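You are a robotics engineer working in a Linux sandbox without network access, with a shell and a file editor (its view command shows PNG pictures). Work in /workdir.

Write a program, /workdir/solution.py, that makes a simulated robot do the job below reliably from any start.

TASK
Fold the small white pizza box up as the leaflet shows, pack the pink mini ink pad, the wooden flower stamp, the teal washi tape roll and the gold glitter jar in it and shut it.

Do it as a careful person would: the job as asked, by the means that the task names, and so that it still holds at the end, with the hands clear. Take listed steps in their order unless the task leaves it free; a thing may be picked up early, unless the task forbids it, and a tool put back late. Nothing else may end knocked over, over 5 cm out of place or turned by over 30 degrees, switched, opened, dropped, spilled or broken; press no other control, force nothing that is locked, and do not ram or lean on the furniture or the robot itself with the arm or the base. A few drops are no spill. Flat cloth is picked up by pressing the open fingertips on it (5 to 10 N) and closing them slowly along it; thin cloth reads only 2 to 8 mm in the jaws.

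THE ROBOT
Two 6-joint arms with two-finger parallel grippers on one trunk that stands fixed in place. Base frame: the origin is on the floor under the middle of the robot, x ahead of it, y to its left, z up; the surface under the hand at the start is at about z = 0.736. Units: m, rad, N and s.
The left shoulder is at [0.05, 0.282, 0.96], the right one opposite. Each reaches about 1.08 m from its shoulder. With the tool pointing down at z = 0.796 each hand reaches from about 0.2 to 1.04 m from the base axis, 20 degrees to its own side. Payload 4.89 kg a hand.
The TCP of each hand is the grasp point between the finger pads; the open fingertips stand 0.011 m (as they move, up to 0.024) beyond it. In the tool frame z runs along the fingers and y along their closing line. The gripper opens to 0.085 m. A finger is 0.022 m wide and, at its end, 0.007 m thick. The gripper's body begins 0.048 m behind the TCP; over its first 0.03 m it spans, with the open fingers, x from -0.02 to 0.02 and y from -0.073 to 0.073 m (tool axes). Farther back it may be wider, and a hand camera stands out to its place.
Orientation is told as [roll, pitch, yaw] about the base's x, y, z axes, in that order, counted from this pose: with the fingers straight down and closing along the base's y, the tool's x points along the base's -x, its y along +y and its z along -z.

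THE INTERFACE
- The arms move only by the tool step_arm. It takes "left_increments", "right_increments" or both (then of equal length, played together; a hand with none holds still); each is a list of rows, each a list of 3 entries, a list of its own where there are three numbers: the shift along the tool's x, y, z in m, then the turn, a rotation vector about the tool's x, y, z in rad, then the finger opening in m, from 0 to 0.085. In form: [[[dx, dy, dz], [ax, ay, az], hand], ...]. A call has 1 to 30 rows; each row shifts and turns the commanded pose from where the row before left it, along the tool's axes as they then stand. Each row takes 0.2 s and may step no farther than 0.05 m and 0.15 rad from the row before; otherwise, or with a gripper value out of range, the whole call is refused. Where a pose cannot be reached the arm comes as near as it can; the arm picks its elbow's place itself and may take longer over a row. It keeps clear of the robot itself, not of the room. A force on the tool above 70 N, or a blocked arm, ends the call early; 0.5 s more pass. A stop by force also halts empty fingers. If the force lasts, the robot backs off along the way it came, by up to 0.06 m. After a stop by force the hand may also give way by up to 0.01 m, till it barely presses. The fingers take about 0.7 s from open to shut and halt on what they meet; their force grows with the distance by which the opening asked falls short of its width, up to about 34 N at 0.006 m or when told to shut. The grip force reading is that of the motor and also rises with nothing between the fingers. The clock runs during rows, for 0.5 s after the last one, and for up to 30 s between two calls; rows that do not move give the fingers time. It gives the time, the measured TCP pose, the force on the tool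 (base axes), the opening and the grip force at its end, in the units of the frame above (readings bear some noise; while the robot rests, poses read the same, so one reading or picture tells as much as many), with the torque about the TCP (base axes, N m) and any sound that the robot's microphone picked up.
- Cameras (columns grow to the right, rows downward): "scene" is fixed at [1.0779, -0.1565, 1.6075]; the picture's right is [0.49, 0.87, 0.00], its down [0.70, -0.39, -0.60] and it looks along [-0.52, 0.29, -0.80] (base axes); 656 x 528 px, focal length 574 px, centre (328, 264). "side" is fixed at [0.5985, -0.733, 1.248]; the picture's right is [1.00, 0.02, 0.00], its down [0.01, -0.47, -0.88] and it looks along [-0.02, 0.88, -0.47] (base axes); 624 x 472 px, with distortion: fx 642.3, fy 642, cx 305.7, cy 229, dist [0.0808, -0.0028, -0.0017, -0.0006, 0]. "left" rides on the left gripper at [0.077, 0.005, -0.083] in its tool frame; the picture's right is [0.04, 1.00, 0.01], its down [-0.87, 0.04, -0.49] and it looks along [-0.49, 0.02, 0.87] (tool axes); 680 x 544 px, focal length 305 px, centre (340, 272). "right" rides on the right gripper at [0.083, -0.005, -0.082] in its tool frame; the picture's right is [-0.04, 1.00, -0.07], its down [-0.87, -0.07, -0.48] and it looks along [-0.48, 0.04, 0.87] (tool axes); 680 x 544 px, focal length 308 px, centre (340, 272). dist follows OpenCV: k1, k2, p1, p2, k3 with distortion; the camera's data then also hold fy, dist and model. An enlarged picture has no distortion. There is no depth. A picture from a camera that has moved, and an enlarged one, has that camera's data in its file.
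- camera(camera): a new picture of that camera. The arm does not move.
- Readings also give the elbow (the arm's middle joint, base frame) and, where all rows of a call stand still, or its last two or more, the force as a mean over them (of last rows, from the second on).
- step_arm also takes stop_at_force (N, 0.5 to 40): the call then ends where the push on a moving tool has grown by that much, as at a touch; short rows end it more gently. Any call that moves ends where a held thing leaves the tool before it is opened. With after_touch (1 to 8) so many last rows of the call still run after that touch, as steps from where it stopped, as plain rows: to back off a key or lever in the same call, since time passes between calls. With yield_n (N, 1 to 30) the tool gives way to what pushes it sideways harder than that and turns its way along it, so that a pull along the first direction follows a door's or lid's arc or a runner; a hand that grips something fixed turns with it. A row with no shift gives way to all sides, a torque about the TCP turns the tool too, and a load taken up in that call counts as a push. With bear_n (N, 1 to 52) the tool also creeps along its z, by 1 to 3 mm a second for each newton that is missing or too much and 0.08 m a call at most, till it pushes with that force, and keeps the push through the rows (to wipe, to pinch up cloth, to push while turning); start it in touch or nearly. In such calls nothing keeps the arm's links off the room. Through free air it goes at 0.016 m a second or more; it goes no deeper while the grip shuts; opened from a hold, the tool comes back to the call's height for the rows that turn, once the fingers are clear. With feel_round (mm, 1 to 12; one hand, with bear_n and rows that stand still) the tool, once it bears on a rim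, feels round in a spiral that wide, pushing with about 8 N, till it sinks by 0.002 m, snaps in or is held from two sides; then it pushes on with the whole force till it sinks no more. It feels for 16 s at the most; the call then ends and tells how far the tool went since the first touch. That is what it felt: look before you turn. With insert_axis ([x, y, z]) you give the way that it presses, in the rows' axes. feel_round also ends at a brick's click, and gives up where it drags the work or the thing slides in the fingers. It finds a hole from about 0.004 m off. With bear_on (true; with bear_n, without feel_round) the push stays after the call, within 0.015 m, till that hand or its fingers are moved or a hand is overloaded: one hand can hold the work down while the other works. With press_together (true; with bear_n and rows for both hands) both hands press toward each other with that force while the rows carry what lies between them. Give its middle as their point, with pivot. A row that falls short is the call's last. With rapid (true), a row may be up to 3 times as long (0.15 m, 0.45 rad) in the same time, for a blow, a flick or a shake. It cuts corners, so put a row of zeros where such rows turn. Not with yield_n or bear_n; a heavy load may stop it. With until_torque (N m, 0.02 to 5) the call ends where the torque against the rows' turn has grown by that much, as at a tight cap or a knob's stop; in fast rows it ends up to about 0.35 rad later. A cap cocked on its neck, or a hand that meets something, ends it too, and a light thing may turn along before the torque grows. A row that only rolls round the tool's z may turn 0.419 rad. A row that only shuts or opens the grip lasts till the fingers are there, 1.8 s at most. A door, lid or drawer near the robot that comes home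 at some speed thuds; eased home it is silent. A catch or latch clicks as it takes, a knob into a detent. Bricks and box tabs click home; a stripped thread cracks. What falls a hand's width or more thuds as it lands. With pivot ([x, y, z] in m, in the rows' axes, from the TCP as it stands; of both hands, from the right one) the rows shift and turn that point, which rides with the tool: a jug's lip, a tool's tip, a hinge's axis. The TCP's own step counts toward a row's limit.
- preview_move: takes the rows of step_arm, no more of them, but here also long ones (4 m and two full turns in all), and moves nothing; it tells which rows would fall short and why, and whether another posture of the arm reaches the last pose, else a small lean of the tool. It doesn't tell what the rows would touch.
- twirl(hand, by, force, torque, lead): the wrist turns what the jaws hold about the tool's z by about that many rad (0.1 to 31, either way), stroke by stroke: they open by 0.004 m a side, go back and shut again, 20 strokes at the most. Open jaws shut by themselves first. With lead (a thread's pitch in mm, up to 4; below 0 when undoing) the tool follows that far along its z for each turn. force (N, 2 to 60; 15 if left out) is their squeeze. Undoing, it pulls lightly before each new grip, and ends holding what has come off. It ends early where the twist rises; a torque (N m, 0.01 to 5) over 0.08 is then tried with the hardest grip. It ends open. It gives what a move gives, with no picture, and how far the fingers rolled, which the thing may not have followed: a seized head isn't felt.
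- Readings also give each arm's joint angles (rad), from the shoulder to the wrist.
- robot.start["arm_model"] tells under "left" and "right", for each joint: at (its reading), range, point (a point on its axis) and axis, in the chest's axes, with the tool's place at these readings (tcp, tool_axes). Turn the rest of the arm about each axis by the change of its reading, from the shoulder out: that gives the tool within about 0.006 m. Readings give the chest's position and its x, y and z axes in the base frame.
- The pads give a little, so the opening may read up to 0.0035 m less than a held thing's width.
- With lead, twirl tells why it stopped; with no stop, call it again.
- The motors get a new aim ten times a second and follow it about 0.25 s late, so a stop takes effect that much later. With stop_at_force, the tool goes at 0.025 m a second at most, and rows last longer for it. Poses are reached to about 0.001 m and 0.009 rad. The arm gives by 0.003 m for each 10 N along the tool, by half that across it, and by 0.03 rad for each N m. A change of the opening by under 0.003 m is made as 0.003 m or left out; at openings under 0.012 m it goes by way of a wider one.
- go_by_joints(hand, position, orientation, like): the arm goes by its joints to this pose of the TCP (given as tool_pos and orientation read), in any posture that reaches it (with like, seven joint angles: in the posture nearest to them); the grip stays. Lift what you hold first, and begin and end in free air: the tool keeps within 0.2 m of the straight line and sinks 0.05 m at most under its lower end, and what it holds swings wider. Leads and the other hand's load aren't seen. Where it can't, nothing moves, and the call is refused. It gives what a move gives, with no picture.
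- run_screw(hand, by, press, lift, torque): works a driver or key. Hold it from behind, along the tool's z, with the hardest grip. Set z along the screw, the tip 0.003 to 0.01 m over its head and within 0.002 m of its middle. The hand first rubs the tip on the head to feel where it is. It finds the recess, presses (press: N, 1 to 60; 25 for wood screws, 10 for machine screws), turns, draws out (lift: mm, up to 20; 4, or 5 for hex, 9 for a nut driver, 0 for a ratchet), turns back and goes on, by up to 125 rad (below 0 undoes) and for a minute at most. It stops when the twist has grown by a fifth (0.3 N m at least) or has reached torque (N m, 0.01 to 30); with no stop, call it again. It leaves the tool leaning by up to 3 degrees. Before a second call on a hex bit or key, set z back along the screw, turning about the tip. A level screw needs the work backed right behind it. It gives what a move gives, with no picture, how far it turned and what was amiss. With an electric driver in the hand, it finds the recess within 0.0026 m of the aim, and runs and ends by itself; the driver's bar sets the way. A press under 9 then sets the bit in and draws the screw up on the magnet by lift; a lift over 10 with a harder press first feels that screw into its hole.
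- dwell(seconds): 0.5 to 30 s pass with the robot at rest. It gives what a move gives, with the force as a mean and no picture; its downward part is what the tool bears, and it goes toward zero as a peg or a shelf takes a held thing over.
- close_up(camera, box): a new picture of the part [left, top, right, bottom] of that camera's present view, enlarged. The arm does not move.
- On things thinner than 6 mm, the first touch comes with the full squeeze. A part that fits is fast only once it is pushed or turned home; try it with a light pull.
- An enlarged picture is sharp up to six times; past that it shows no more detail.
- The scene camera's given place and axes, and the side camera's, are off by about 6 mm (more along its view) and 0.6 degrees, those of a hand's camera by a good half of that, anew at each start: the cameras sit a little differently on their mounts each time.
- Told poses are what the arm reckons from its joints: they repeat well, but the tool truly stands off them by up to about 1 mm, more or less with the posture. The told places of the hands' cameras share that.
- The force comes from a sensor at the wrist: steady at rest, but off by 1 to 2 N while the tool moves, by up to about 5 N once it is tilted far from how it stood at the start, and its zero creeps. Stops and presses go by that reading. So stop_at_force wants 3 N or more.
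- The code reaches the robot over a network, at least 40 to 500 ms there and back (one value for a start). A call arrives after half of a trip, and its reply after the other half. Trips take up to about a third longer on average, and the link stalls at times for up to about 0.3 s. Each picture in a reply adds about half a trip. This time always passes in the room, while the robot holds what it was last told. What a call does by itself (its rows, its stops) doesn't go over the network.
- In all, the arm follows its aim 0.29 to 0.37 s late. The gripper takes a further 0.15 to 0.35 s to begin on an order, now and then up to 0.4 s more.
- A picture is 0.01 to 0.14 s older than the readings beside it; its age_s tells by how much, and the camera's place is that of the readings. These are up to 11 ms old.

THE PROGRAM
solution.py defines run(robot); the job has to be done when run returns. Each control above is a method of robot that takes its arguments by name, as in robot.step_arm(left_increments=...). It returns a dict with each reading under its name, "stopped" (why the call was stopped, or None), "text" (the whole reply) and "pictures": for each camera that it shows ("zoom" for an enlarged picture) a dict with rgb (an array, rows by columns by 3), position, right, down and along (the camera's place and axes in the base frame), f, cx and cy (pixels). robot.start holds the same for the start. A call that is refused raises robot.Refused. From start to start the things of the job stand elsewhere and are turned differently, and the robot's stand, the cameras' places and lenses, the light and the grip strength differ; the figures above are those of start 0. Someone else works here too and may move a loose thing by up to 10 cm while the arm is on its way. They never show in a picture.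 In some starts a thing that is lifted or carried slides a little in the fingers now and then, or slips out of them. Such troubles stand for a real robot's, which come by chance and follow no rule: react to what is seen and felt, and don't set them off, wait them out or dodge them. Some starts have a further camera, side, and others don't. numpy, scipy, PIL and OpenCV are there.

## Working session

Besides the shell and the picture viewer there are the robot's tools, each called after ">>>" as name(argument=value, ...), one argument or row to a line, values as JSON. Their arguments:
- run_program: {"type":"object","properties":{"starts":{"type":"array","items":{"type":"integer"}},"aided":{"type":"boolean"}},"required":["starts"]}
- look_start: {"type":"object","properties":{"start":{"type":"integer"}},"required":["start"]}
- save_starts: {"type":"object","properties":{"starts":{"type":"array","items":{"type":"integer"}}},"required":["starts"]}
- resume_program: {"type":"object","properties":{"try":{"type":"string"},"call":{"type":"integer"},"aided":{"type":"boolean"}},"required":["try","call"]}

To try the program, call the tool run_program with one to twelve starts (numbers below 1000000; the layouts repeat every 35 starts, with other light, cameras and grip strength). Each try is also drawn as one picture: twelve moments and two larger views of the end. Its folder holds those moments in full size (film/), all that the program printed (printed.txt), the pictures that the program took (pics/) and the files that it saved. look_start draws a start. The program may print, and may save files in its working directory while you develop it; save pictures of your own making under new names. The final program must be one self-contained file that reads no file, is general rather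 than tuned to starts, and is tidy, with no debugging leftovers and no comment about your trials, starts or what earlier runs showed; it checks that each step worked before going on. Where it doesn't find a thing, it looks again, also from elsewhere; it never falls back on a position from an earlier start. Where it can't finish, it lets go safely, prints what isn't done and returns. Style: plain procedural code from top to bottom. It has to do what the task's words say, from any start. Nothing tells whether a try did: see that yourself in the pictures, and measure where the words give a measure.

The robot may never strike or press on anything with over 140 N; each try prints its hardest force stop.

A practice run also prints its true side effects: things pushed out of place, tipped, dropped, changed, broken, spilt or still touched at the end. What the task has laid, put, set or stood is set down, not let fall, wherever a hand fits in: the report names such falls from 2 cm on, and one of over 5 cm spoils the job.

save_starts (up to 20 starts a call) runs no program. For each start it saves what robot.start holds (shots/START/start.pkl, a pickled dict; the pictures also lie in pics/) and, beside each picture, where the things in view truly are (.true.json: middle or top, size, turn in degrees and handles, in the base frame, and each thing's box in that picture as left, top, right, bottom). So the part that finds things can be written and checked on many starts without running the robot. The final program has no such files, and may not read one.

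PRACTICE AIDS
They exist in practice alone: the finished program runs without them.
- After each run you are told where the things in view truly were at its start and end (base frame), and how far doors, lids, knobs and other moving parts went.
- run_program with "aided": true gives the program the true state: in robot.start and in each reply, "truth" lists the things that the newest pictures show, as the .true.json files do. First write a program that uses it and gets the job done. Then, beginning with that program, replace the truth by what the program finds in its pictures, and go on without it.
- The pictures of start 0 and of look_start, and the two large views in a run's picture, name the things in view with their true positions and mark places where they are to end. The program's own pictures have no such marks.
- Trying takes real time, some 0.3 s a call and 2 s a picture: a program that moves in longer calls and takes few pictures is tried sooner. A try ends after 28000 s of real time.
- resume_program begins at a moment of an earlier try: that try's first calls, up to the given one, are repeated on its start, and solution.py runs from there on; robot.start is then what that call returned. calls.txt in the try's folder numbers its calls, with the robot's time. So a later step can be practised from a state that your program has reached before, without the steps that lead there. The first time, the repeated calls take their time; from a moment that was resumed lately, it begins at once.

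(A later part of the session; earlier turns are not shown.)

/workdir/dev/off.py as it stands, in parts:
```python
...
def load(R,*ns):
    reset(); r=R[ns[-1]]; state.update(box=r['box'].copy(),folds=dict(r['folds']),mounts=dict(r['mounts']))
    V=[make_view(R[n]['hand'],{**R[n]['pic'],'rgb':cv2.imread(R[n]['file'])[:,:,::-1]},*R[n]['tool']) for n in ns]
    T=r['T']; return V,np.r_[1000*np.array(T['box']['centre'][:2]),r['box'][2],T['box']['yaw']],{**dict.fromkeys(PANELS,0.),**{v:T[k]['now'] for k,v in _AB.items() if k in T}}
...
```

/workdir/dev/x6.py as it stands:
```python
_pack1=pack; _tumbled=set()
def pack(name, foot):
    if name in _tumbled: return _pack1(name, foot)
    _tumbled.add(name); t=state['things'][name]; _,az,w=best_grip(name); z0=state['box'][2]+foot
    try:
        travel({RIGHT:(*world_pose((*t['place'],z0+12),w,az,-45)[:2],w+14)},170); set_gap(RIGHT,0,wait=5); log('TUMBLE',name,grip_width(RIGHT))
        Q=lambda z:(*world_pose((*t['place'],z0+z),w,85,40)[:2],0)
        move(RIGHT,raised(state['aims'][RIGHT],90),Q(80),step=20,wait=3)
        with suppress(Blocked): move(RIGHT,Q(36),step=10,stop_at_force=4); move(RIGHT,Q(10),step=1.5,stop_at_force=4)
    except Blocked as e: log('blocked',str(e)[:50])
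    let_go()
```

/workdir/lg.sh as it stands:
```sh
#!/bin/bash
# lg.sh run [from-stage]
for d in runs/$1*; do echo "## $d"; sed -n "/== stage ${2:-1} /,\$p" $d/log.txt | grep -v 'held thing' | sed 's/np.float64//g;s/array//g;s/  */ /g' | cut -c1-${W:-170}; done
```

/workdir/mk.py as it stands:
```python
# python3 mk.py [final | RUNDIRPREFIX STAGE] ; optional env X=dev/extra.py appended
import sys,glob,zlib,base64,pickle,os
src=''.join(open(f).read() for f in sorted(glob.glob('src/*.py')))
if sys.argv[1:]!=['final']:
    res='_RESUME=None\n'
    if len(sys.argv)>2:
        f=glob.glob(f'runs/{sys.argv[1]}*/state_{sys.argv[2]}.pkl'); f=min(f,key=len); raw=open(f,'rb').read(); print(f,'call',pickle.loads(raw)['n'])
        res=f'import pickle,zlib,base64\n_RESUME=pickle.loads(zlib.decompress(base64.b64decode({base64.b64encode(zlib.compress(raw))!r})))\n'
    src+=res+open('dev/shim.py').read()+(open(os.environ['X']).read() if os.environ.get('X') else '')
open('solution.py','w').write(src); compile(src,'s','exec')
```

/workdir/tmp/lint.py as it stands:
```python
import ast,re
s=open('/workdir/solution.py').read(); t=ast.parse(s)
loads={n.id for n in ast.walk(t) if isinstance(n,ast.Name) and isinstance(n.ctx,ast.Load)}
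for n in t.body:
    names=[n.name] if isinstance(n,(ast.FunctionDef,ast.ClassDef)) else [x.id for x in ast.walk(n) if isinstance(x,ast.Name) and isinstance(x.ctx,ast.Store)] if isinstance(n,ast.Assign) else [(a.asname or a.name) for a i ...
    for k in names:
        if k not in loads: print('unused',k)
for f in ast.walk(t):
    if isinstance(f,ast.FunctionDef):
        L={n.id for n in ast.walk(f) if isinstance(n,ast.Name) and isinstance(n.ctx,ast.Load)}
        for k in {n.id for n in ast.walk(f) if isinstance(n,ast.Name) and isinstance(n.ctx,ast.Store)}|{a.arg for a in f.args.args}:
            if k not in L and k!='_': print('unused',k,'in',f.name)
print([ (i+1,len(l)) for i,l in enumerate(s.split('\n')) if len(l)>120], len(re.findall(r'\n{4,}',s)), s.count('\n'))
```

```bash
cd /workdir && python3 an.py 070; ./lg.sh 070_start130 16 | grep -v 'best_pose\|look d\|spot 62' | cut -c1-90 | paste -sd' ' | cut -c1-4000; python3 - <<'E'
import pickle
V=pickle.load(open('/workdir/runs/070_start130/views.pkl','rb'))
for k in ('wooden flower stamp','pink mini ink pad','teal washi tape roll','gold glitter jar'):
    last=None;o=[]
    for v in V:
        t=v['T'].get(k)
        if t and (c:=(t['centre'],t.get('tilt')))!=last: o.append(f"{v['n']}{c[0]}t{c[1]}"); last=c
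    print(k,*o)
E
```

```text
070_start130 Fmax8@690 16:pack_thin looks13 [367 stopped in row 12 (right hand): the force on the tool cha [409 stopped in row 16 (right hand): the force on the tool cha [452 stopped in row 8 (right hand): the force on the tool chan [496 stopped in row 12 (right hand): the force on the tool cha; 17:shut_box h41.0
## runs/070_start130 [335 825s] == stage 16 pack_things () [557.2 132.4 748.9 -85.1] [349 842s] spot 400 g85/2 t87/1 i85/1 s77/1 [361 891s] spot 150 t92/0 g92/0 [361 891s] footing 8.0 [364 912s] TUMBLE tape roll 40.9 [367 923s] >> ["stopped in row 12 (right hand): the force on the tool changed by as much a [378 948s] spot 150 g90/1 [382 959s] spot 150 t71/1 g91/1 [382 959s] footing 8.0 [382 959s] pack tape roll [ 7.6 85. 43.2] [403 1030s] spot 150 g91/0 [403 1030s] footing 8.0 [406 1053s] TUMBLE glitter jar 33.6 [409 1065s] >> ["stopped in row 16 (right hand): the force on the tool changed by as much  [421 1095s] spot 150 [425 1108s] spot 150 g85/2 [425 1108s] footing 8.0 [425 1108s] pack glitter jar [ 7.6 85. 33.2] [446 1187s] spot 150 i88/0 s75/1 [446 1187s] footing 8.0 [449 1216s] TUMBLE ink pad 53.199999999999996 [452 1226s] >> ["stopped in row 8 (right hand): the force on the tool changed by as much a [464 1259s] spot 150 s74/1 [468 1278s] spot 150 i81/1 s74/1 [468 1278s] footing 8.0 [468 1278s] pack ink pad [ 7.6 85. 51.5] [490 1367s] spot 150 s76/0 [490 1367s] footing 8.0 [493 1397s] TUMBLE stamp 32.9 [496 1409s] >> ["stopped in row 12 (right hand): the force on the tool changed by as much  [507 1444s] spot 150 [511 1466s] spot 150 [524 1512s] spot 400 g81/6 t77/6 i75/7 s57/1 [529 1553s] spot 150 [541 1598s] spot 400 g81/8 t76/6 i75/5 s59/343 [546 1639s] spot 150 t81/4 i91/2 [559 1685s] spot 400 g82/8 t78/6 i76/7 s62/310 [564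 1725s] spot 150 [576 1770s] spot 400 s65/2 g81/8 t77/6 i74/10 [581 1811s] spot 150 s72/1 [581 1811s] footing 8.0 [581 1811s] pack stamp [ 7.6 85. 30.9] [601 1923s] spot 150 t86/1 i90/3 [601 1923s] footing 0.0 [601 1923s] pack tape roll [ 8. 50. 40.5] [621 2029s] spot 150 t79/3 s79/4 g87/1 [621 2029s] footing 0.0 [621 2029s] pack glitter jar [ 8. 50. 32.1] [640 2132s] spot 150 i90/1 g64/4 [640 2132s] footing 0.0 [640 2132s] pack ink pad [ 7.8 20. 51.5] [660 2238s] spot 150 t78/3 s80/1 [660 2238s] footing 0.0 [660 2238s] pack stamp [ 7.2 130. 30.9] [676 2304s] == stage 17 shut_box () [557.6 132.6 748.9 -85. ] [700 2393s] lid_height 41.0
wooden flower stamp 339[0.516, -0.243, 0.77]t0 501[0.516, -0.245, 0.78]t90 595[0.409, -0.041, 0.761]t0 675[0.521, 0.166, 0.764]t0 699[0.517, 0.167, 0.764]t0
pink mini ink pad 339[0.6, -0.202, 0.769]t0 458[0.6, -0.201, 0.784]t85 484[0.729, -0.001, 0.761]t0 654[0.588, 0.165, 0.764]t0 699[0.583, 0.165, 0.764]t0
teal washi tape roll 339[0.535, -0.107, 0.768]t0 372[0.539, -0.109, 0.778]t90 397[0.648, -0.026, 0.76]t0 615[0.529, 0.099, 0.763]t0 699[0.524, 0.099, 0.763]t0
gold glitter jar 339[0.465, -0.138, 0.772]t0 415[0.464, -0.14, 0.774]t87 440[0.481, -0.049, 0.763]t0 634[0.596, 0.095, 0.766]t0 699[0.592, 0.096, 0.766]t0
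```

```bash
cd /workdir && rm -rf tmp/src_070 && cp -r src tmp/src_070 && python3 mk.py final && python3 tmp/lint.py; wc solution.py; grep -n "truth\|pickle\|open(" solution.py; md5sum solution.py
```

```text
unused run
unused score in box_candidates
[] 0 1511
 1511  8650 69394 solution.py
65a74bb706575f789370ba873cb1ba73  solution.py
```

>>> run_program(
  starts=[132,133,134,135,136,137,138,139,140,141],
)

```text
start 132: the program ran to its end; ended at 1401 s after 569 calls; force stops 0; side effects: none; picture: runs/071_start132/film.png
truly, at the start (base frame, m): small white pizza box middle [0.823, 0.204, 0.748], turned -5.0 degrees; pink mini ink pad middle [0.746, -0.119, 0.765], turned 162.0 degrees; small white pizza box inside top [0.823, 0.205, 0.75], turned -5.0 degrees; wooden flower stamp middle [0.651, -0.193, 0.767], turned 176.0 degrees; teal washi tape roll middle [0.648, -0.067, 0.765], turned 26.0 degrees; gold glitter jar middle [0.629, -0.123, 0.769], turned 140.0 degrees; small white pizza box left side middle [0.727, 0.212, 0.748], turned to 0.0 degrees (shut 90.0, open 0.0); small white pizza box left front ear middle [0.718, 0.11, 0.748], turned to -0.0 degrees (shut 90.0, open 0.0); small goods board middle [0.671, -0.127, 0.751], turned -136.0 degrees; small white pizza box left back ear middle [0.737, 0.312, 0.748], turned to 0.0 degrees (shut 90.0, open 0.0); flowered tea towel middle [0.777, -0.473, 0.768], its own corners [[0.788, -0.324, 0.748], [0.833, -0.461, 0.749], [0.706, -0.542, 0.748], [0.796, -0.475, 0.81]], 22% lying open; small white pizza box front wall middle [0.814, 0.103, 0.748], turned to -0.0 degrees (shut 90.0, open 0.0); small white pizza box wall top middle [0.812, 0.08, 0.748], turned to 0.0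 degrees (shut 90.0, open 0.0); small white pizza box left lid wing middle [0.755, 0.41, 0.748], turned to 0.0 degrees (shut 90.0, open 0.0); small white pizza box inner wall middle [0.809, 0.057, 0.748], turned to 0.0 degrees (shut 90.0, open 0.0); small white pizza box back wall middle [0.832, 0.304, 0.748], turned to -0.0 degrees (shut 90.0, open 0.0)
truly, at the end (base frame, m): small white pizza box middle [0.657, 0.133, 0.748], turned -86.0 degrees; pink mini ink pad middle [0.69, 0.164, 0.76], turned 95.0 degrees; small white pizza box inside top [0.659, 0.133, 0.75], turned -86.0 degrees; wooden flower stamp middle [0.62, 0.167, 0.762], turned -86.0 degrees; teal washi tape roll middle [0.63, 0.1, 0.759], turned -15.0 degrees; gold glitter jar middle [0.696, 0.096, 0.764], turned -176.0 degrees; small white pizza box left lid wing middle [0.655, 0.205, 0.772], turned to 89.8 degrees (shut 90.0, open 0.0); small white pizza box right lid wing middle [0.665, 0.062, 0.772], turned to 92.3 degrees (shut 90.0, open 0.0); small white pizza box left side middle [0.652, 0.21, 0.768], turned to 88.9 degrees (shut 90.0, open 0.0); small white pizza box right side middle [0.662, 0.057, 0.768], turned to 88.9 degrees (shut 90.0, open 0.0); small white pizza box lid middle [0.662, 0.134, 0.787], turned to 91.0 degrees (shut 90.0, open 0.0); small white pizza box wall top middle [0.579, 0.128, 0.788], turned to 76.9 degrees (shut 90.0, open 0.0); small white pizza box left back ear middle [0.731, 0.193, 0.768], turned to 89.4 degrees (shut 90.0, open 0.0); small white pizza box right back ear middle [0.739, 0.084, 0.768], turned to 89.4 degrees (shut 90.0, open 0.0); small white pizza box left front ear middle [0.575, 0.18, 0.768], turned to 89.5 degrees (shut 90.0, open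 0.0); small white pizza box right front ear middle [0.582, 0.075, 0.768], turned to 89.5 degrees (shut 90.0, open 0.0)
truly, parts that move: small white pizza box left side turns from 90 (shut) to 0 (open) degrees: 0 at the start, 0 to 143 on the way, 88.9 at the end; small white pizza box left front ear turns from 90 (shut) to 0 (open) degrees: -0 at the start, -20.1 to 152.5 on the way, 89.5 at the end; small white pizza box left back ear turns from 90 (shut) to 0 (open) degrees: 0 at the start, -20.1 to 153 on the way, 89.4 at the end; small white pizza box front wall turns from 90 (shut) to 0 (open) degrees: -0 at the start, -0 to 91.2 on the way, 89.4 at the end; small white pizza box wall top turns from 90 (shut) to 0 (open) degrees: 0 at the start, -1.1 to 79.2 on the way, 76.9 at the end; small white pizza box left lid wing turns from 90 (shut) to 0 (open) degrees: 0 at the start, 0 to 160 on the way, 89.8 at the end; small white pizza box inner wall turns from 90 (shut) to 0 (open) degrees: 0 at the start, -1.4 to 122.5 on the way, 101.8 at the end; small white pizza box back wall turns from 90 (shut) to 0 (open) degrees: -0 at the start, -0.7 to 90.6 on the way, 89.4 at the end
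The box is folded, packed and shut.

start 133: the program ran to its end; ended at 1237 s after 473 calls; force stops 0; side effects: none; picture: runs/071_start133/film.png
truly, at the start (base frame, m): small white pizza box middle [0.621, 0.126, 0.751], turned -99.0 degrees; pink mini ink pad middle [0.578, -0.107, 0.769], turned 78.0 degrees; small white pizza box inside top [0.623, 0.125, 0.753], turned -99.0 degrees; wooden flower stamp middle [0.591, -0.044, 0.769], turned -39.0 degrees; teal washi tape roll middle [0.65, -0.117, 0.767], turned 42.0 degrees; gold glitter jar middle [0.645, -0.063, 0.771], turned 32.0 degrees; small white pizza box left side middle [0.637, 0.221, 0.751], turned to 0.0 degrees (shut 90.0, open 0.0); small white pizza box left front ear middle [0.536, 0.237, 0.751], turned to 0.0 degrees (shut 90.0, open 0.0); small white pizza box left back ear middle [0.736, 0.204, 0.751], turned to 0.0 degrees (shut 90.0, open 0.0); small white pizza box front wall middle [0.521, 0.142, 0.751], turned to -0.0 degrees (shut 90.0, open 0.0); small white pizza box wall top middle [0.499, 0.146, 0.751], turned to 0.0 degrees (shut 90.0, open 0.0); small white pizza box inner wall middle [0.476, 0.149, 0.751], turned to 0.0 degrees (shut 90.0, open 0.0); small white pizza box back wall middle [0.721, 0.109, 0.751], turned to -0.0 degrees (shut 90.0, open 0.0); small goods board middle [0.616, -0.088, 0.754], turned 71.0 degrees; small white pizza box left lid wing middle [0.833, 0.179, 0.751], turned to 0.0 degrees (shut 90.0, open 0.0); small white pizza box right side middle [0.606, 0.031, 0.751], turned to 0.0 degrees (shut 90.0, open 0.0)
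truly, at the end (base frame, m): small white pizza box middle [0.599, 0.175, 0.751], turned -82.0 degrees; pink mini ink pad middle [0.629, 0.209, 0.764], turned 10.0 degrees; small white pizza box inside top [0.601, 0.175, 0.753], turned -82.0 degrees; wooden flower stamp middle [0.563, 0.207, 0.764], turned 98.0 degrees; teal washi tape roll middle [0.573, 0.141, 0.762], turned -60.0 degrees; gold glitter jar middle [0.64, 0.142, 0.766], turned 120.0 degrees; small white pizza box right lid wing middle [0.613, 0.105, 0.774], turned to 94.9 degrees (shut 90.0, open 0.0); small white pizza box left lid wing middle [0.592, 0.245, 0.774], turned to 95.8 degrees (shut 90.0, open 0.0); small white pizza box right side middle [0.61, 0.099, 0.771], turned to 89.0 degrees (shut 90.0, open 0.0); small white pizza box left side middle [0.588, 0.251, 0.771], turned to 89.0 degrees (shut 90.0, open 0.0); small white pizza box lid middle [0.605, 0.175, 0.788], turned to 92.5 degrees (shut 90.0, open 0.0); small white pizza box left back ear middle [0.669, 0.24, 0.771], turned to 89.4 degrees (shut 90.0, open 0.0); small white pizza box right back ear middle [0.684, 0.132, 0.771], turned to 89.4 degrees (shut 90.0, open 0.0); small white pizza box wall top middle [0.521, 0.163, 0.791], turned to 77.1 degrees (shut 90.0, open 0.0); small white pizza box right front ear middle [0.529, 0.111, 0.771], turned to 89.5 degrees (shut 90.0, open 0.0); small white pizza box left front ear middle [0.514, 0.215, 0.771], turned to 89.5 degrees (shut 90.0, open 0.0)
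truly, parts that move: small white pizza box left side turns from 90 (shut) to 0 (open) degrees: 0 at the start, 0 to 143.1 on the way, 89 at the end; small white pizza box left front ear turns from 90 (shut) to 0 (open) degrees: 0 at the start, -20.6 to 153.2 on the way, 89.5 at the end; small white pizza box left back ear turns from 90 (shut) to 0 (open) degrees: 0 at the start, -20.6 to 153.8 on the way, 89.4 at the end; small white pizza box front wall turns from 90 (shut) to 0 (open) degrees: -0 at the start, -0.1 to 90.8 on the way, 89.4 at the end; small white pizza box wall top turns from 90 (shut) to 0 (open) degrees: 0 at the start, 0 to 79.7 on the way, 77.1 at the end; small white pizza box inner wall turns from 90 (shut) to 0 (open) degrees: 0 at the start, 0 to 127 on the way, 101.6 at the end; small white pizza box back wall turns from 90 (shut) to 0 (open) degrees: -0 at the start, -0.7 to 90.6 on the way, 88.7 at the end; small white pizza box left lid wing turns from 90 (shut) to 0 (open) degrees: 0 at the start, 0 to 160.2 on the way, 95.8 at the end
The box is folded, packed and shut.

start 134: the program ran to its end; ended at 1425 s after 531 calls; force stops 0; side effects: none; picture: runs/071_start134/film.png
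truly, at the start (base frame, m): small white pizza box middle [0.516, 0.069, 0.733], turned 4.0 degrees; pink mini ink pad middle [0.482, -0.273, 0.75], turned -49.0 degrees; small white pizza box inside top [0.516, 0.07, 0.735], turned 4.0 degrees; wooden flower stamp middle [0.416, -0.254, 0.752], turned 100.0 degrees; teal washi tape roll middle [0.526, -0.176, 0.751], turned 114.0 degrees; gold glitter jar middle [0.458, -0.176, 0.754], turned -73.0 degrees; small white pizza box right side middle [0.612, 0.076, 0.733], turned to 0.0 degrees (shut 90.0, open 0.0); small white pizza box back wall middle [0.508, 0.17, 0.733], turned to -0.0 degrees (shut 90.0, open 0.0); small white pizza box right back ear middle [0.604, 0.176, 0.733], turned to 0.0 degrees (shut 90.0, open 0.0); small white pizza box front wall middle [0.523, -0.032, 0.733], turned to -0.0 degrees (shut 90.0, open 0.0); small goods board middle [0.472, -0.22, 0.736], turned 160.0 degrees; small white pizza box right front ear middle [0.619, -0.026, 0.733], turned to -0.0 degrees (shut 90.0, open 0.0); small white pizza box left side middle [0.42, 0.061, 0.733], turned to 0.0 degrees (shut 90.0, open 0.0); small white pizza box wall top middle [0.525, -0.055, 0.733], turned to 0.0 degrees (shut 90.0, open 0.0); small white pizza box inner wall middle [0.527, -0.078, 0.733], turned to 0.0 degrees (shut 90.0, open 0.0); small white pizza box left back ear middle [0.413, 0.162, 0.733], turned to 0.0 degrees (shut 90.0, open 0.0)
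truly, at the end (base frame, m): small white pizza box middle [0.486, 0.061, 0.733], turned -86.0 degrees; pink mini ink pad middle [0.521, 0.092, 0.745], turned -85.0 degrees; small white pizza box inside top [0.487, 0.061, 0.735], turned -86.0 degrees; wooden flower stamp middle [0.452, 0.096, 0.747], turned 95.0 degrees; teal washi tape roll middle [0.459, 0.029, 0.745], turned 69.0 degrees; gold glitter jar middle [0.525, 0.023, 0.748], turned -29.0 degrees; small white pizza box right lid wing middle [0.495, -0.009, 0.757], turned to 95.0 degrees (shut 90.0, open 0.0); small white pizza box left lid wing middle [0.485, 0.132, 0.757], turned to 94.3 degrees (shut 90.0, open 0.0); small white pizza box right side middle [0.491, -0.016, 0.753], turned to 88.9 degrees (shut 90.0, open 0.0); small white pizza box left side middle [0.48, 0.137, 0.753], turned to 89.0 degrees (shut 90.0, open 0.0); small white pizza box lid middle [0.492, 0.061, 0.772], turned to 92.5 degrees (shut 90.0, open 0.0); small white pizza box right back ear middle [0.567, 0.012, 0.753], turned to 91.0 degrees (shut 90.0, open 0.0); small white pizza box left back ear middle [0.56, 0.121, 0.753], turned to 89.3 degrees (shut 90.0, open 0.0); small white pizza box wall top middle [0.407, 0.055, 0.773], turned to 77.9 degrees (shut 90.0, open 0.0); small white pizza box right front ear middle [0.411, 0.003, 0.753], turned to 89.5 degrees (shut 90.0, open 0.0); small white pizza box left front ear middle [0.404, 0.108, 0.753], turned to 89.5 degrees (shut 90.0, open 0.0)
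truly, parts that move: small white pizza box right side turns from 90 (shut) to 0 (open) degrees: 0 at the start, 0 to 144.5 on the way, 88.9 at the end; small white pizza box back wall turns from 90 (shut) to 0 (open) degrees: -0 at the start, -0.7 to 90.6 on the way, 87.9 at the end; small white pizza box right back ear turns from 90 (shut) to 0 (open) degrees: 0 at the start, -24.3 to 153.9 on the way, 91 at the end; small white pizza box front wall turns from 90 (shut) to 0 (open) degrees: -0 at the start, -0.1 to 90.9 on the way, 89.4 at the end; small white pizza box right front ear turns from 90 (shut) to 0 (open) degrees: -0 at the start, -24.3 to 153.6 on the way, 89.5 at the end; small white pizza box left side turns from 90 (shut) to 0 (open) degrees: 0 at the start, 0 to 144.2 on the way, 89 at the end; small white pizza box wall top turns from 90 (shut) to 0 (open) degrees: 0 at the start, -0.1 to 80.3 on the way, 77.9 at the end; small white pizza box inner wall turns from 90 (shut) to 0 (open) degrees: 0 at the start, 0 to 127 on the way, 100.9 at the end
The box is folded, packed and shut.

start 135: the program ran to its end; ended at 1140 s after 453 calls; force stops 0; side effects: none; picture: runs/071_start135/film.png
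truly, at the start (base frame, m): small white pizza box middle [0.439, 0.216, 0.734], turned -101.0 degrees; pink mini ink pad middle [0.488, -0.039, 0.75], turned 6.0 degrees; small white pizza box inside top [0.441, 0.216, 0.736], turned -101.0 degrees; wooden flower stamp middle [0.508, -0.139, 0.753], turned 166.0 degrees; teal washi tape roll middle [0.569, -0.102, 0.75], turned 106.0 degrees; gold glitter jar middle [0.441, -0.095, 0.754], turned 165.0 degrees; small goods board middle [0.502, -0.087, 0.737], turned -140.0 degrees; small white pizza box left back ear middle [0.556, 0.291, 0.734], turned to 0.0 degrees (shut 90.0, open 0.0); small white pizza box left lid wing middle [0.652, 0.264, 0.734], turned to 0.0 degrees (shut 90.0, open 0.0); small white pizza box back wall middle [0.539, 0.197, 0.734], turned to -0.0 degrees (shut 90.0, open 0.0); small white pizza box lid middle [0.633, 0.179, 0.734], turned to 0.0 degrees (shut 90.0, open 0.0); small white pizza box left side middle [0.457, 0.31, 0.734], turned to 0.0 degrees (shut 90.0, open 0.0); small white pizza box lid flap middle [0.723, 0.162, 0.734], turned to 0.0 degrees (shut 90.0, open 0.0); small white pizza box right lid wing middle [0.619, 0.094, 0.734], turned to 0.0 degrees (shut 90.0, open 0.0); small white pizza box right back ear middle [0.52, 0.103, 0.734], turned to 0.0 degrees (shut 90.0, open 0.0); small white pizza box right side middle [0.421, 0.121, 0.734], turned to 0.0 degrees (shut 90.0, open 0.0)
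truly, at the end (base frame, m): small white pizza box middle [0.485, 0.226, 0.734], turned -81.0 degrees; pink mini ink pad middle [0.517, 0.26, 0.746], turned 9.0 degrees; small white pizza box inside top [0.487, 0.226, 0.736], turned -81.0 degrees; wooden flower stamp middle [0.45, 0.26, 0.748], turned -82.0 degrees; teal washi tape roll middle [0.46, 0.19, 0.746], turned 65.0 degrees; gold glitter jar middle [0.527, 0.192, 0.749], turned -146.0 degrees; small white pizza box right lid wing middle [0.5, 0.156, 0.757], turned to 94.4 degrees (shut 90.0, open 0.0); small white pizza box left lid wing middle [0.479, 0.296, 0.757], turned to 95.6 degrees (shut 90.0, open 0.0); small white pizza box right side middle [0.497, 0.15, 0.754], turned to 89.1 degrees (shut 90.0, open 0.0); small white pizza box left side middle [0.474, 0.302, 0.754], turned to 89.1 degrees (shut 90.0, open 0.0); small white pizza box lid middle [0.492, 0.227, 0.772], turned to 93.3 degrees (shut 90.0, open 0.0); small white pizza box left back ear middle [0.554, 0.291, 0.754], turned to 90.2 degrees (shut 90.0, open 0.0); small white pizza box right back ear middle [0.571, 0.184, 0.754], turned to 90.2 degrees (shut 90.0, open 0.0); small white pizza box wall top middle [0.408, 0.214, 0.774], turned to 77.9 degrees (shut 90.0, open 0.0); small white pizza box right front ear middle [0.416, 0.162, 0.754], turned to 89.5 degrees (shut 90.0, open 0.0); small white pizza box left front ear middle [0.4, 0.266, 0.754], turned to 89.5 degrees (shut 90.0, open 0.0)
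truly, parts that move: small white pizza box left back ear turns from 90 (shut) to 0 (open) degrees: 0 at the start, -23.7 to 155.1 on the way, 90.2 at the end; small white pizza box left lid wing turns from 90 (shut) to 0 (open) degrees: 0 at the start, 0 to 159.8 on the way, 95.6 at the end; small white pizza box back wall turns from 90 (shut) to 0 (open) degrees: -0 at the start, -0.8 to 90.6 on the way, 87.8 at the end; small white pizza box lid turns from 90 (shut) to 0 (open) degrees: 0 at the start, 0 to 93.3 on the way, 93.3 at the end; small white pizza box left side turns from 90 (shut) to 0 (open) degrees: 0 at the start, 0 to 144.3 on the way, 89.1 at the end; small white pizza box lid flap turns from 90 (shut) to 0 (open) degrees: 0 at the start, 0 to 114.6 on the way, 86.4 at the end; small white pizza box right lid wing turns from 90 (shut) to 0 (open) degrees: 0 at the start, 0 to 158 on the way, 94.4 at the end; small white pizza box right back ear turns from 90 (shut) to 0 (open) degrees: 0 at the start, -20.8 to 154.2 on the way, 90.2 at the end
The box is folded, packed and shut.

start 136: the program ran to its end; ended at 1409 s after 517 calls; force stops 0; side effects: none; picture: runs/071_start136/film.png
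truly, at the start (base frame, m): small white pizza box middle [0.804, 0.173, 0.75], turned -17.0 degrees; pink mini ink pad middle [0.752, -0.158, 0.768], turned -124.0 degrees; small white pizza box inside top [0.804, 0.175, 0.752], turned -17.0 degrees; wooden flower stamp middle [0.742, -0.065, 0.77], turned 165.0 degrees; teal washi tape roll middle [0.815, -0.12, 0.766], turned 39.0 degrees; gold glitter jar middle [0.803, -0.06, 0.77], turned 9.0 degrees; small white pizza box left side middle [0.712, 0.2, 0.75], turned to 0.0 degrees (shut 90.0, open 0.0); small white pizza box left back ear middle [0.741, 0.297, 0.75], turned to 0.0 degrees (shut 90.0, open 0.0); small white pizza box left front ear middle [0.683, 0.102, 0.75], turned to -0.0 degrees (shut 90.0, open 0.0); small white pizza box back wall middle [0.833, 0.27, 0.75], turned to -0.0 degrees (shut 90.0, open 0.0); small white pizza box left lid wing middle [0.778, 0.389, 0.75], turned to 0.0 degrees (shut 90.0, open 0.0); small white pizza box front wall middle [0.775, 0.076, 0.75], turned to -0.0 degrees (shut 90.0, open 0.0); small white pizza box wall top middle [0.768, 0.054, 0.75], turned to 0.0 degrees (shut 90.0, open 0.0); small white pizza box lid middle [0.86, 0.362, 0.75], turned to 0.0 degrees (shut 90.0, open 0.0); small white pizza box inner wall middle [0.762, 0.032, 0.75], turned to 0.0 degrees (shut 90.0, open 0.0); small goods board middle [0.786, -0.101, 0.753], turned 100.0 degrees
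truly, at the end (base frame, m): small white pizza box middle [0.73, 0.104, 0.75], turned -86.0 degrees; pink mini ink pad middle [0.763, 0.135, 0.763], turned -176.0 degrees; small white pizza box inside top [0.732, 0.104, 0.752], turned -86.0 degrees; wooden flower stamp middle [0.694, 0.137, 0.765], turned -86.0 degrees; teal washi tape roll middle [0.701, 0.071, 0.761], turned -7.0 degrees; gold glitter jar middle [0.768, 0.066, 0.766], turned 63.0 degrees; small white pizza box right lid wing middle [0.739, 0.034, 0.774], turned to 94.2 degrees (shut 90.0, open 0.0); small white pizza box left lid wing middle [0.729, 0.176, 0.774], turned to 90.0 degrees (shut 90.0, open 0.0); small white pizza box right side middle [0.736, 0.027, 0.77], turned to 89.0 degrees (shut 90.0, open 0.0); small white pizza box left side middle [0.725, 0.181, 0.77], turned to 89.0 degrees (shut 90.0, open 0.0); small white pizza box lid middle [0.737, 0.104, 0.788], turned to 92.6 degrees (shut 90.0, open 0.0); small white pizza box wall top middle [0.652, 0.099, 0.79], turned to 77.6 degrees (shut 90.0, open 0.0); small white pizza box right front ear middle [0.656, 0.046, 0.77], turned to 89.5 degrees (shut 90.0, open 0.0); small white pizza box left back ear middle [0.805, 0.164, 0.77], turned to 89.3 degrees (shut 90.0, open 0.0); small white pizza box left front ear middle [0.649, 0.151, 0.77], turned to 89.5 degrees (shut 90.0, open 0.0); small white pizza box right back ear middle [0.813, 0.055, 0.77], turned to 89.3 degrees (shut 90.0, open 0.0)
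truly, parts that move: small white pizza box left side turns from 90 (shut) to 0 (open) degrees: 0 at the start, 0 to 142.6 on the way, 89 at the end; small white pizza box left back ear turns from 90 (shut) to 0 (open) degrees: 0 at the start, -19.2 to 154.3 on the way, 89.3 at the end; small white pizza box left front ear turns from 90 (shut) to 0 (open) degrees: -0 at the start, -19.2 to 154.4 on the way, 89.5 at the end; small white pizza box back wall turns from 90 (shut) to 0 (open) degrees: -0 at the start, -0.8 to 90.6 on the way, 88.3 at the end; small white pizza box left lid wing turns from 90 (shut) to 0 (open) degrees: 0 at the start, 0 to 159.3 on the way, 90 at the end; small white pizza box front wall turns from 90 (shut) to 0 (open) degrees: -0 at the start, -0 to 90.9 on the way, 89.4 at the end; small white pizza box wall top turns from 90 (shut) to 0 (open) degrees: 0 at the start, -0.7 to 79.9 on the way, 77.6 at the end; small white pizza box lid turns from 90 (shut) to 0 (open) degrees: 0 at the start, -1.9 to 92.6 on the way, 92.6 at the end
The box is folded, packed and shut.

start 137: the program ran to its end; ended at 1333 s after 542 calls; force stops 0; side effects: none; picture: runs/071_start137/film.png
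truly, at the start (base frame, m): small white pizza box middle [0.736, 0.159, 0.747], turned -115.0 degrees; pink mini ink pad middle [0.749, -0.082, 0.763], turned -85.0 degrees; small white pizza box inside top [0.738, 0.159, 0.749], turned -115.0 degrees; wooden flower stamp middle [0.712, -0.171, 0.765], turned -151.0 degrees; teal washi tape roll middle [0.641, -0.035, 0.763], turned -127.0 degrees; gold glitter jar middle [0.636, -0.157, 0.768], turned -105.0 degrees; small white pizza box inner wall middle [0.603, 0.222, 0.747], turned to 0.0 degrees (shut 90.0, open 0.0); small white pizza box right front ear middle [0.603, 0.116, 0.747], turned to 0.0 degrees (shut 90.0, open 0.0); small white pizza box wall top middle [0.624, 0.212, 0.747], turned to 0.0 degrees (shut 90.0, open 0.0); small white pizza box front wall middle [0.644, 0.202, 0.747], turned to -0.0 degrees (shut 90.0, open 0.0); small goods board middle [0.697, -0.106, 0.75], turned -101.0 degrees; small white pizza box left front ear middle [0.684, 0.29, 0.747], turned to 0.0 degrees (shut 90.0, open 0.0); small white pizza box right side middle [0.695, 0.072, 0.747], turned to 0.0 degrees (shut 90.0, open 0.0); small white pizza box left side middle [0.777, 0.246, 0.747], turned to 0.0 degrees (shut 90.0, open 0.0); small white pizza box right back ear middle [0.787, 0.03, 0.747], turned to 0.0 degrees (shut 90.0, open 0.0); small white pizza box back wall middle [0.828, 0.116, 0.747], turned to -0.0 degrees (shut 90.0, open 0.0)
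truly, at the end (base frame, m): small white pizza box middle [0.691, 0.129, 0.747], turned -86.0 degrees; pink mini ink pad middle [0.724, 0.161, 0.759], turned -86.0 degrees; small white pizza box inside top [0.693, 0.129, 0.749], turned -86.0 degrees; wooden flower stamp middle [0.658, 0.165, 0.761], turned -86.0 degrees; teal washi tape roll middle [0.663, 0.097, 0.758], turned -173.0 degrees; gold glitter jar middle [0.729, 0.091, 0.764], turned -60.0 degrees; small white pizza box right lid wing middle [0.7, 0.059, 0.771], turned to 96.0 degrees (shut 90.0, open 0.0); small white pizza box left lid wing middle [0.69, 0.201, 0.771], turned to 89.4 degrees (shut 90.0, open 0.0); small white pizza box right side middle [0.696, 0.052, 0.767], turned to 89.0 degrees (shut 90.0, open 0.0); small white pizza box left side middle [0.686, 0.205, 0.767], turned to 89.0 degrees (shut 90.0, open 0.0); small white pizza box lid middle [0.698, 0.129, 0.786], turned to 93.3 degrees (shut 90.0, open 0.0); small white pizza box wall top middle [0.612, 0.123, 0.787], turned to 84.6 degrees (shut 90.0, open 0.0); small white pizza box right back ear middle [0.773, 0.08, 0.767], turned to 89.9 degrees (shut 90.0, open 0.0); small white pizza box right front ear middle [0.616, 0.071, 0.767], turned to 89.5 degrees (shut 90.0, open 0.0); small white pizza box left back ear middle [0.765, 0.189, 0.767], turned to 89.9 degrees (shut 90.0, open 0.0); small white pizza box left front ear middle [0.609, 0.176, 0.767], turned to 89.5 degrees (shut 90.0, open 0.0)
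truly, parts that move: small white pizza box inner wall turns from 90 (shut) to 0 (open) degrees: 0 at the start, -3.2 to 107.6 on the way, 94.3 at the end; small white pizza box right front ear turns from 90 (shut) to 0 (open) degrees: 0 at the start, -18.9 to 153.6 on the way, 89.5 at the end; small white pizza box wall top turns from 90 (shut) to 0 (open) degrees: 0 at the start, -1.7 to 99 on the way, 84.6 at the end; small white pizza box front wall turns from 90 (shut) to 0 (open) degrees: -0 at the start, -0.1 to 91.3 on the way, 89.2 at the end; small white pizza box left front ear turns from 90 (shut) to 0 (open) degrees: 0 at the start, -22.7 to 153.7 on the way, 89.5 at the end; small white pizza box right side turns from 90 (shut) to 0 (open) degrees: 0 at the start, 0 to 142.5 on the way, 89 at the end; small white pizza box left side turns from 90 (shut) to 0 (open) degrees: 0 at the start, 0 to 143.9 on the way, 89 at the end; small white pizza box right back ear turns from 90 (shut) to 0 (open) degrees: 0 at the start, -18.9 to 155.2 on the way, 89.9 at the end
The box is folded, packed and shut.

start 138: the program ran to its end; ended at 1231 s after 447 calls; force stops 0; side effects: none; picture: runs/071_start138/film.png
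truly, at the start (base frame, m): small white pizza box middle [0.579, 0.035, 0.743], turned -50.0 degrees; pink mini ink pad middle [0.426, -0.216, 0.76], turned 131.0 degrees; small white pizza box inside top [0.58, 0.037, 0.745], turned -50.0 degrees; wooden flower stamp middle [0.494, -0.193, 0.762], turned -87.0 degrees; teal washi tape roll middle [0.471, -0.26, 0.761], turned 4.0 degrees; gold glitter jar middle [0.551, -0.223, 0.765], turned -16.0 degrees; small goods board middle [0.493, -0.23, 0.746], turned 29.0 degrees; small white pizza box back wall middle [0.656, 0.1, 0.743], turned to -0.0 degrees (shut 90.0, open 0.0); small white pizza box right back ear middle [0.717, 0.026, 0.743], turned to 0.0 degrees (shut 90.0, open 0.0); small white pizza box left back ear middle [0.594, 0.173, 0.743], turned to 0.0 degrees (shut 90.0, open 0.0); small white pizza box lid middle [0.73, 0.162, 0.743], turned to 0.0 degrees (shut 90.0, open 0.0); small white pizza box right side middle [0.64, -0.038, 0.743], turned to 0.0 degrees (shut 90.0, open 0.0); small white pizza box left side middle [0.517, 0.109, 0.743], turned to 0.0 degrees (shut 90.0, open 0.0); small white pizza box right lid wing middle [0.788, 0.097, 0.743], turned to 0.0 degrees (shut 90.0, open 0.0); small white pizza box left lid wing middle [0.676, 0.23, 0.743], turned to 0.0 degrees (shut 90.0, open 0.0); small white pizza box front wall middle [0.501, -0.029, 0.743], turned to -0.0 degrees (shut 90.0, open 0.0)
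truly, at the end (base frame, m): small white pizza box middle [0.535, 0.059, 0.743], turned -85.0 degrees; pink mini ink pad middle [0.566, 0.092, 0.754], turned 96.0 degrees; small white pizza box inside top [0.536, 0.059, 0.745], turned -85.0 degrees; wooden flower stamp middle [0.499, 0.094, 0.757], turned -84.0 degrees; teal washi tape roll middle [0.508, 0.027, 0.755], turned -95.0 degrees; gold glitter jar middle [0.575, 0.024, 0.759], turned 40.0 degrees; small white pizza box right lid wing middle [0.545, -0.011, 0.765], turned to 96.2 degrees (shut 90.0, open 0.0); small white pizza box left lid wing middle [0.533, 0.13, 0.765], turned to 95.0 degrees (shut 90.0, open 0.0); small white pizza box right side middle [0.542, -0.017, 0.763], turned to 89.3 degrees (shut 90.0, open 0.0); small white pizza box left side middle [0.528, 0.135, 0.763], turned to 89.3 degrees (shut 90.0, open 0.0); small white pizza box lid middle [0.541, 0.06, 0.779], turned to 94.0 degrees (shut 90.0, open 0.0); small white pizza box left back ear middle [0.608, 0.12, 0.763], turned to 90.2 degrees (shut 90.0, open 0.0); small white pizza box right back ear middle [0.617, 0.012, 0.763], turned to 91.0 degrees (shut 90.0, open 0.0); small white pizza box wall top middle [0.456, 0.052, 0.783], turned to 78.6 degrees (shut 90.0, open 0.0); small white pizza box right front ear middle [0.461, 0.0, 0.763], turned to 89.5 degrees (shut 90.0, open 0.0); small white pizza box left front ear middle [0.452, 0.104, 0.763], turned to 89.5 degrees (shut 90.0, open 0.0)
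truly, parts that move: small white pizza box back wall turns from 90 (shut) to 0 (open) degrees: -0 at the start, -0.8 to 90.6 on the way, 87.9 at the end; small white pizza box right back ear turns from 90 (shut) to 0 (open) degrees: 0 at the start, -25.9 to 151.8 on the way, 91 at the end; small white pizza box left back ear turns from 90 (shut) to 0 (open) degrees: 0 at the start, -23.2 to 155.5 on the way, 90.2 at the end; small white pizza box lid turns from 90 (shut) to 0 (open) degrees: 0 at the start, -0.4 to 94 on the way, 94 at the end; small white pizza box right side turns from 90 (shut) to 0 (open) degrees: 0 at the start, 0 to 145.1 on the way, 89.3 at the end; small white pizza box left side turns from 90 (shut) to 0 (open) degrees: 0 at the start, 0 to 144.1 on the way, 89.3 at the end; small white pizza box right lid wing turns from 90 (shut) to 0 (open) degrees: 0 at the start, 0 to 161.1 on the way, 96.2 at the end; small white pizza box left lid wing turns from 90 (shut) to 0 (open) degrees: 0 at the start, 0 to 159.2 on the way, 95 at the end
The box is folded, packed and shut.

start 139: the program ran to its end; ended at 1406 s after 515 calls; force stops 0; side effects: none; picture: runs/071_start139/film.png
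truly, at the start (base frame, m): small white pizza box middle [0.558, 0.164, 0.734], turned 11.0 degrees; pink mini ink pad middle [0.628, -0.139, 0.751], turned 106.0 degrees; small white pizza box inside top [0.557, 0.165, 0.735], turned 11.0 degrees; wooden flower stamp middle [0.561, -0.167, 0.752], turned -137.0 degrees; teal washi tape roll middle [0.635, -0.069, 0.75], turned 64.0 degrees; gold glitter jar middle [0.566, -0.047, 0.755], turned -165.0 degrees; small white pizza box right side middle [0.652, 0.182, 0.734], turned to 0.0 degrees (shut 90.0, open 0.0); small white pizza box right back ear middle [0.632, 0.281, 0.734], turned to 0.0 degrees (shut 90.0, open 0.0); flowered tea towel middle [0.799, -0.461, 0.754], its own corners [[0.756, -0.317, 0.733], [0.847, -0.43, 0.735], [0.757, -0.551, 0.734], [0.817, -0.456, 0.796]], 22% lying open; small white pizza box back wall middle [0.538, 0.263, 0.734], turned to -0.0 degrees (shut 90.0, open 0.0); small white pizza box right front ear middle [0.672, 0.082, 0.734], turned to -0.0 degrees (shut 90.0, open 0.0); small white pizza box right lid wing middle [0.604, 0.377, 0.734], turned to 0.0 degrees (shut 90.0, open 0.0); pizza box leaflet middle [0.961, 0.181, 0.865], turned -82.0 degrees; small white pizza box lid middle [0.52, 0.357, 0.734], turned to 0.0 degrees (shut 90.0, open 0.0); small white pizza box front wall middle [0.577, 0.064, 0.734], turned to -0.0 degrees (shut 90.0, open 0.0); small white pizza box wall top middle [0.582, 0.042, 0.734], turned to 0.0 degrees (shut 90.0, open 0.0)
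truly, at the end (base frame, m): small white pizza box middle [0.528, 0.144, 0.734], turned -85.0 degrees; pink mini ink pad middle [0.56, 0.176, 0.747], turned 95.0 degrees; small white pizza box inside top [0.53, 0.144, 0.735], turned -85.0 degrees; wooden flower stamp middle [0.492, 0.178, 0.747], turned -85.0 degrees; teal washi tape roll middle [0.504, 0.11, 0.746], turned -38.0 degrees; gold glitter jar middle [0.567, 0.106, 0.75], turned -120.0 degrees; small white pizza box left lid wing middle [0.526, 0.215, 0.758], turned to 95.7 degrees (shut 90.0, open 0.0); small white pizza box right lid wing middle [0.538, 0.074, 0.758], turned to 94.3 degrees (shut 90.0, open 0.0); small white pizza box left side middle [0.522, 0.221, 0.754], turned to 89.0 degrees (shut 90.0, open 0.0); small white pizza box right side middle [0.535, 0.068, 0.754], turned to 89.0 degrees (shut 90.0, open 0.0); small white pizza box lid middle [0.535, 0.145, 0.772], turned to 92.8 degrees (shut 90.0, open 0.0); small white pizza box left back ear middle [0.602, 0.205, 0.754], turned to 90.0 degrees (shut 90.0, open 0.0); small white pizza box right back ear middle [0.611, 0.096, 0.754], turned to 90.0 degrees (shut 90.0, open 0.0); small white pizza box wall top middle [0.45, 0.138, 0.774], turned to 77.5 degrees (shut 90.0, open 0.0); small white pizza box right front ear middle [0.455, 0.085, 0.754], turned to 89.5 degrees (shut 90.0, open 0.0); small white pizza box left front ear middle [0.446, 0.19, 0.754], turned to 89.5 degrees (shut 90.0, open 0.0)
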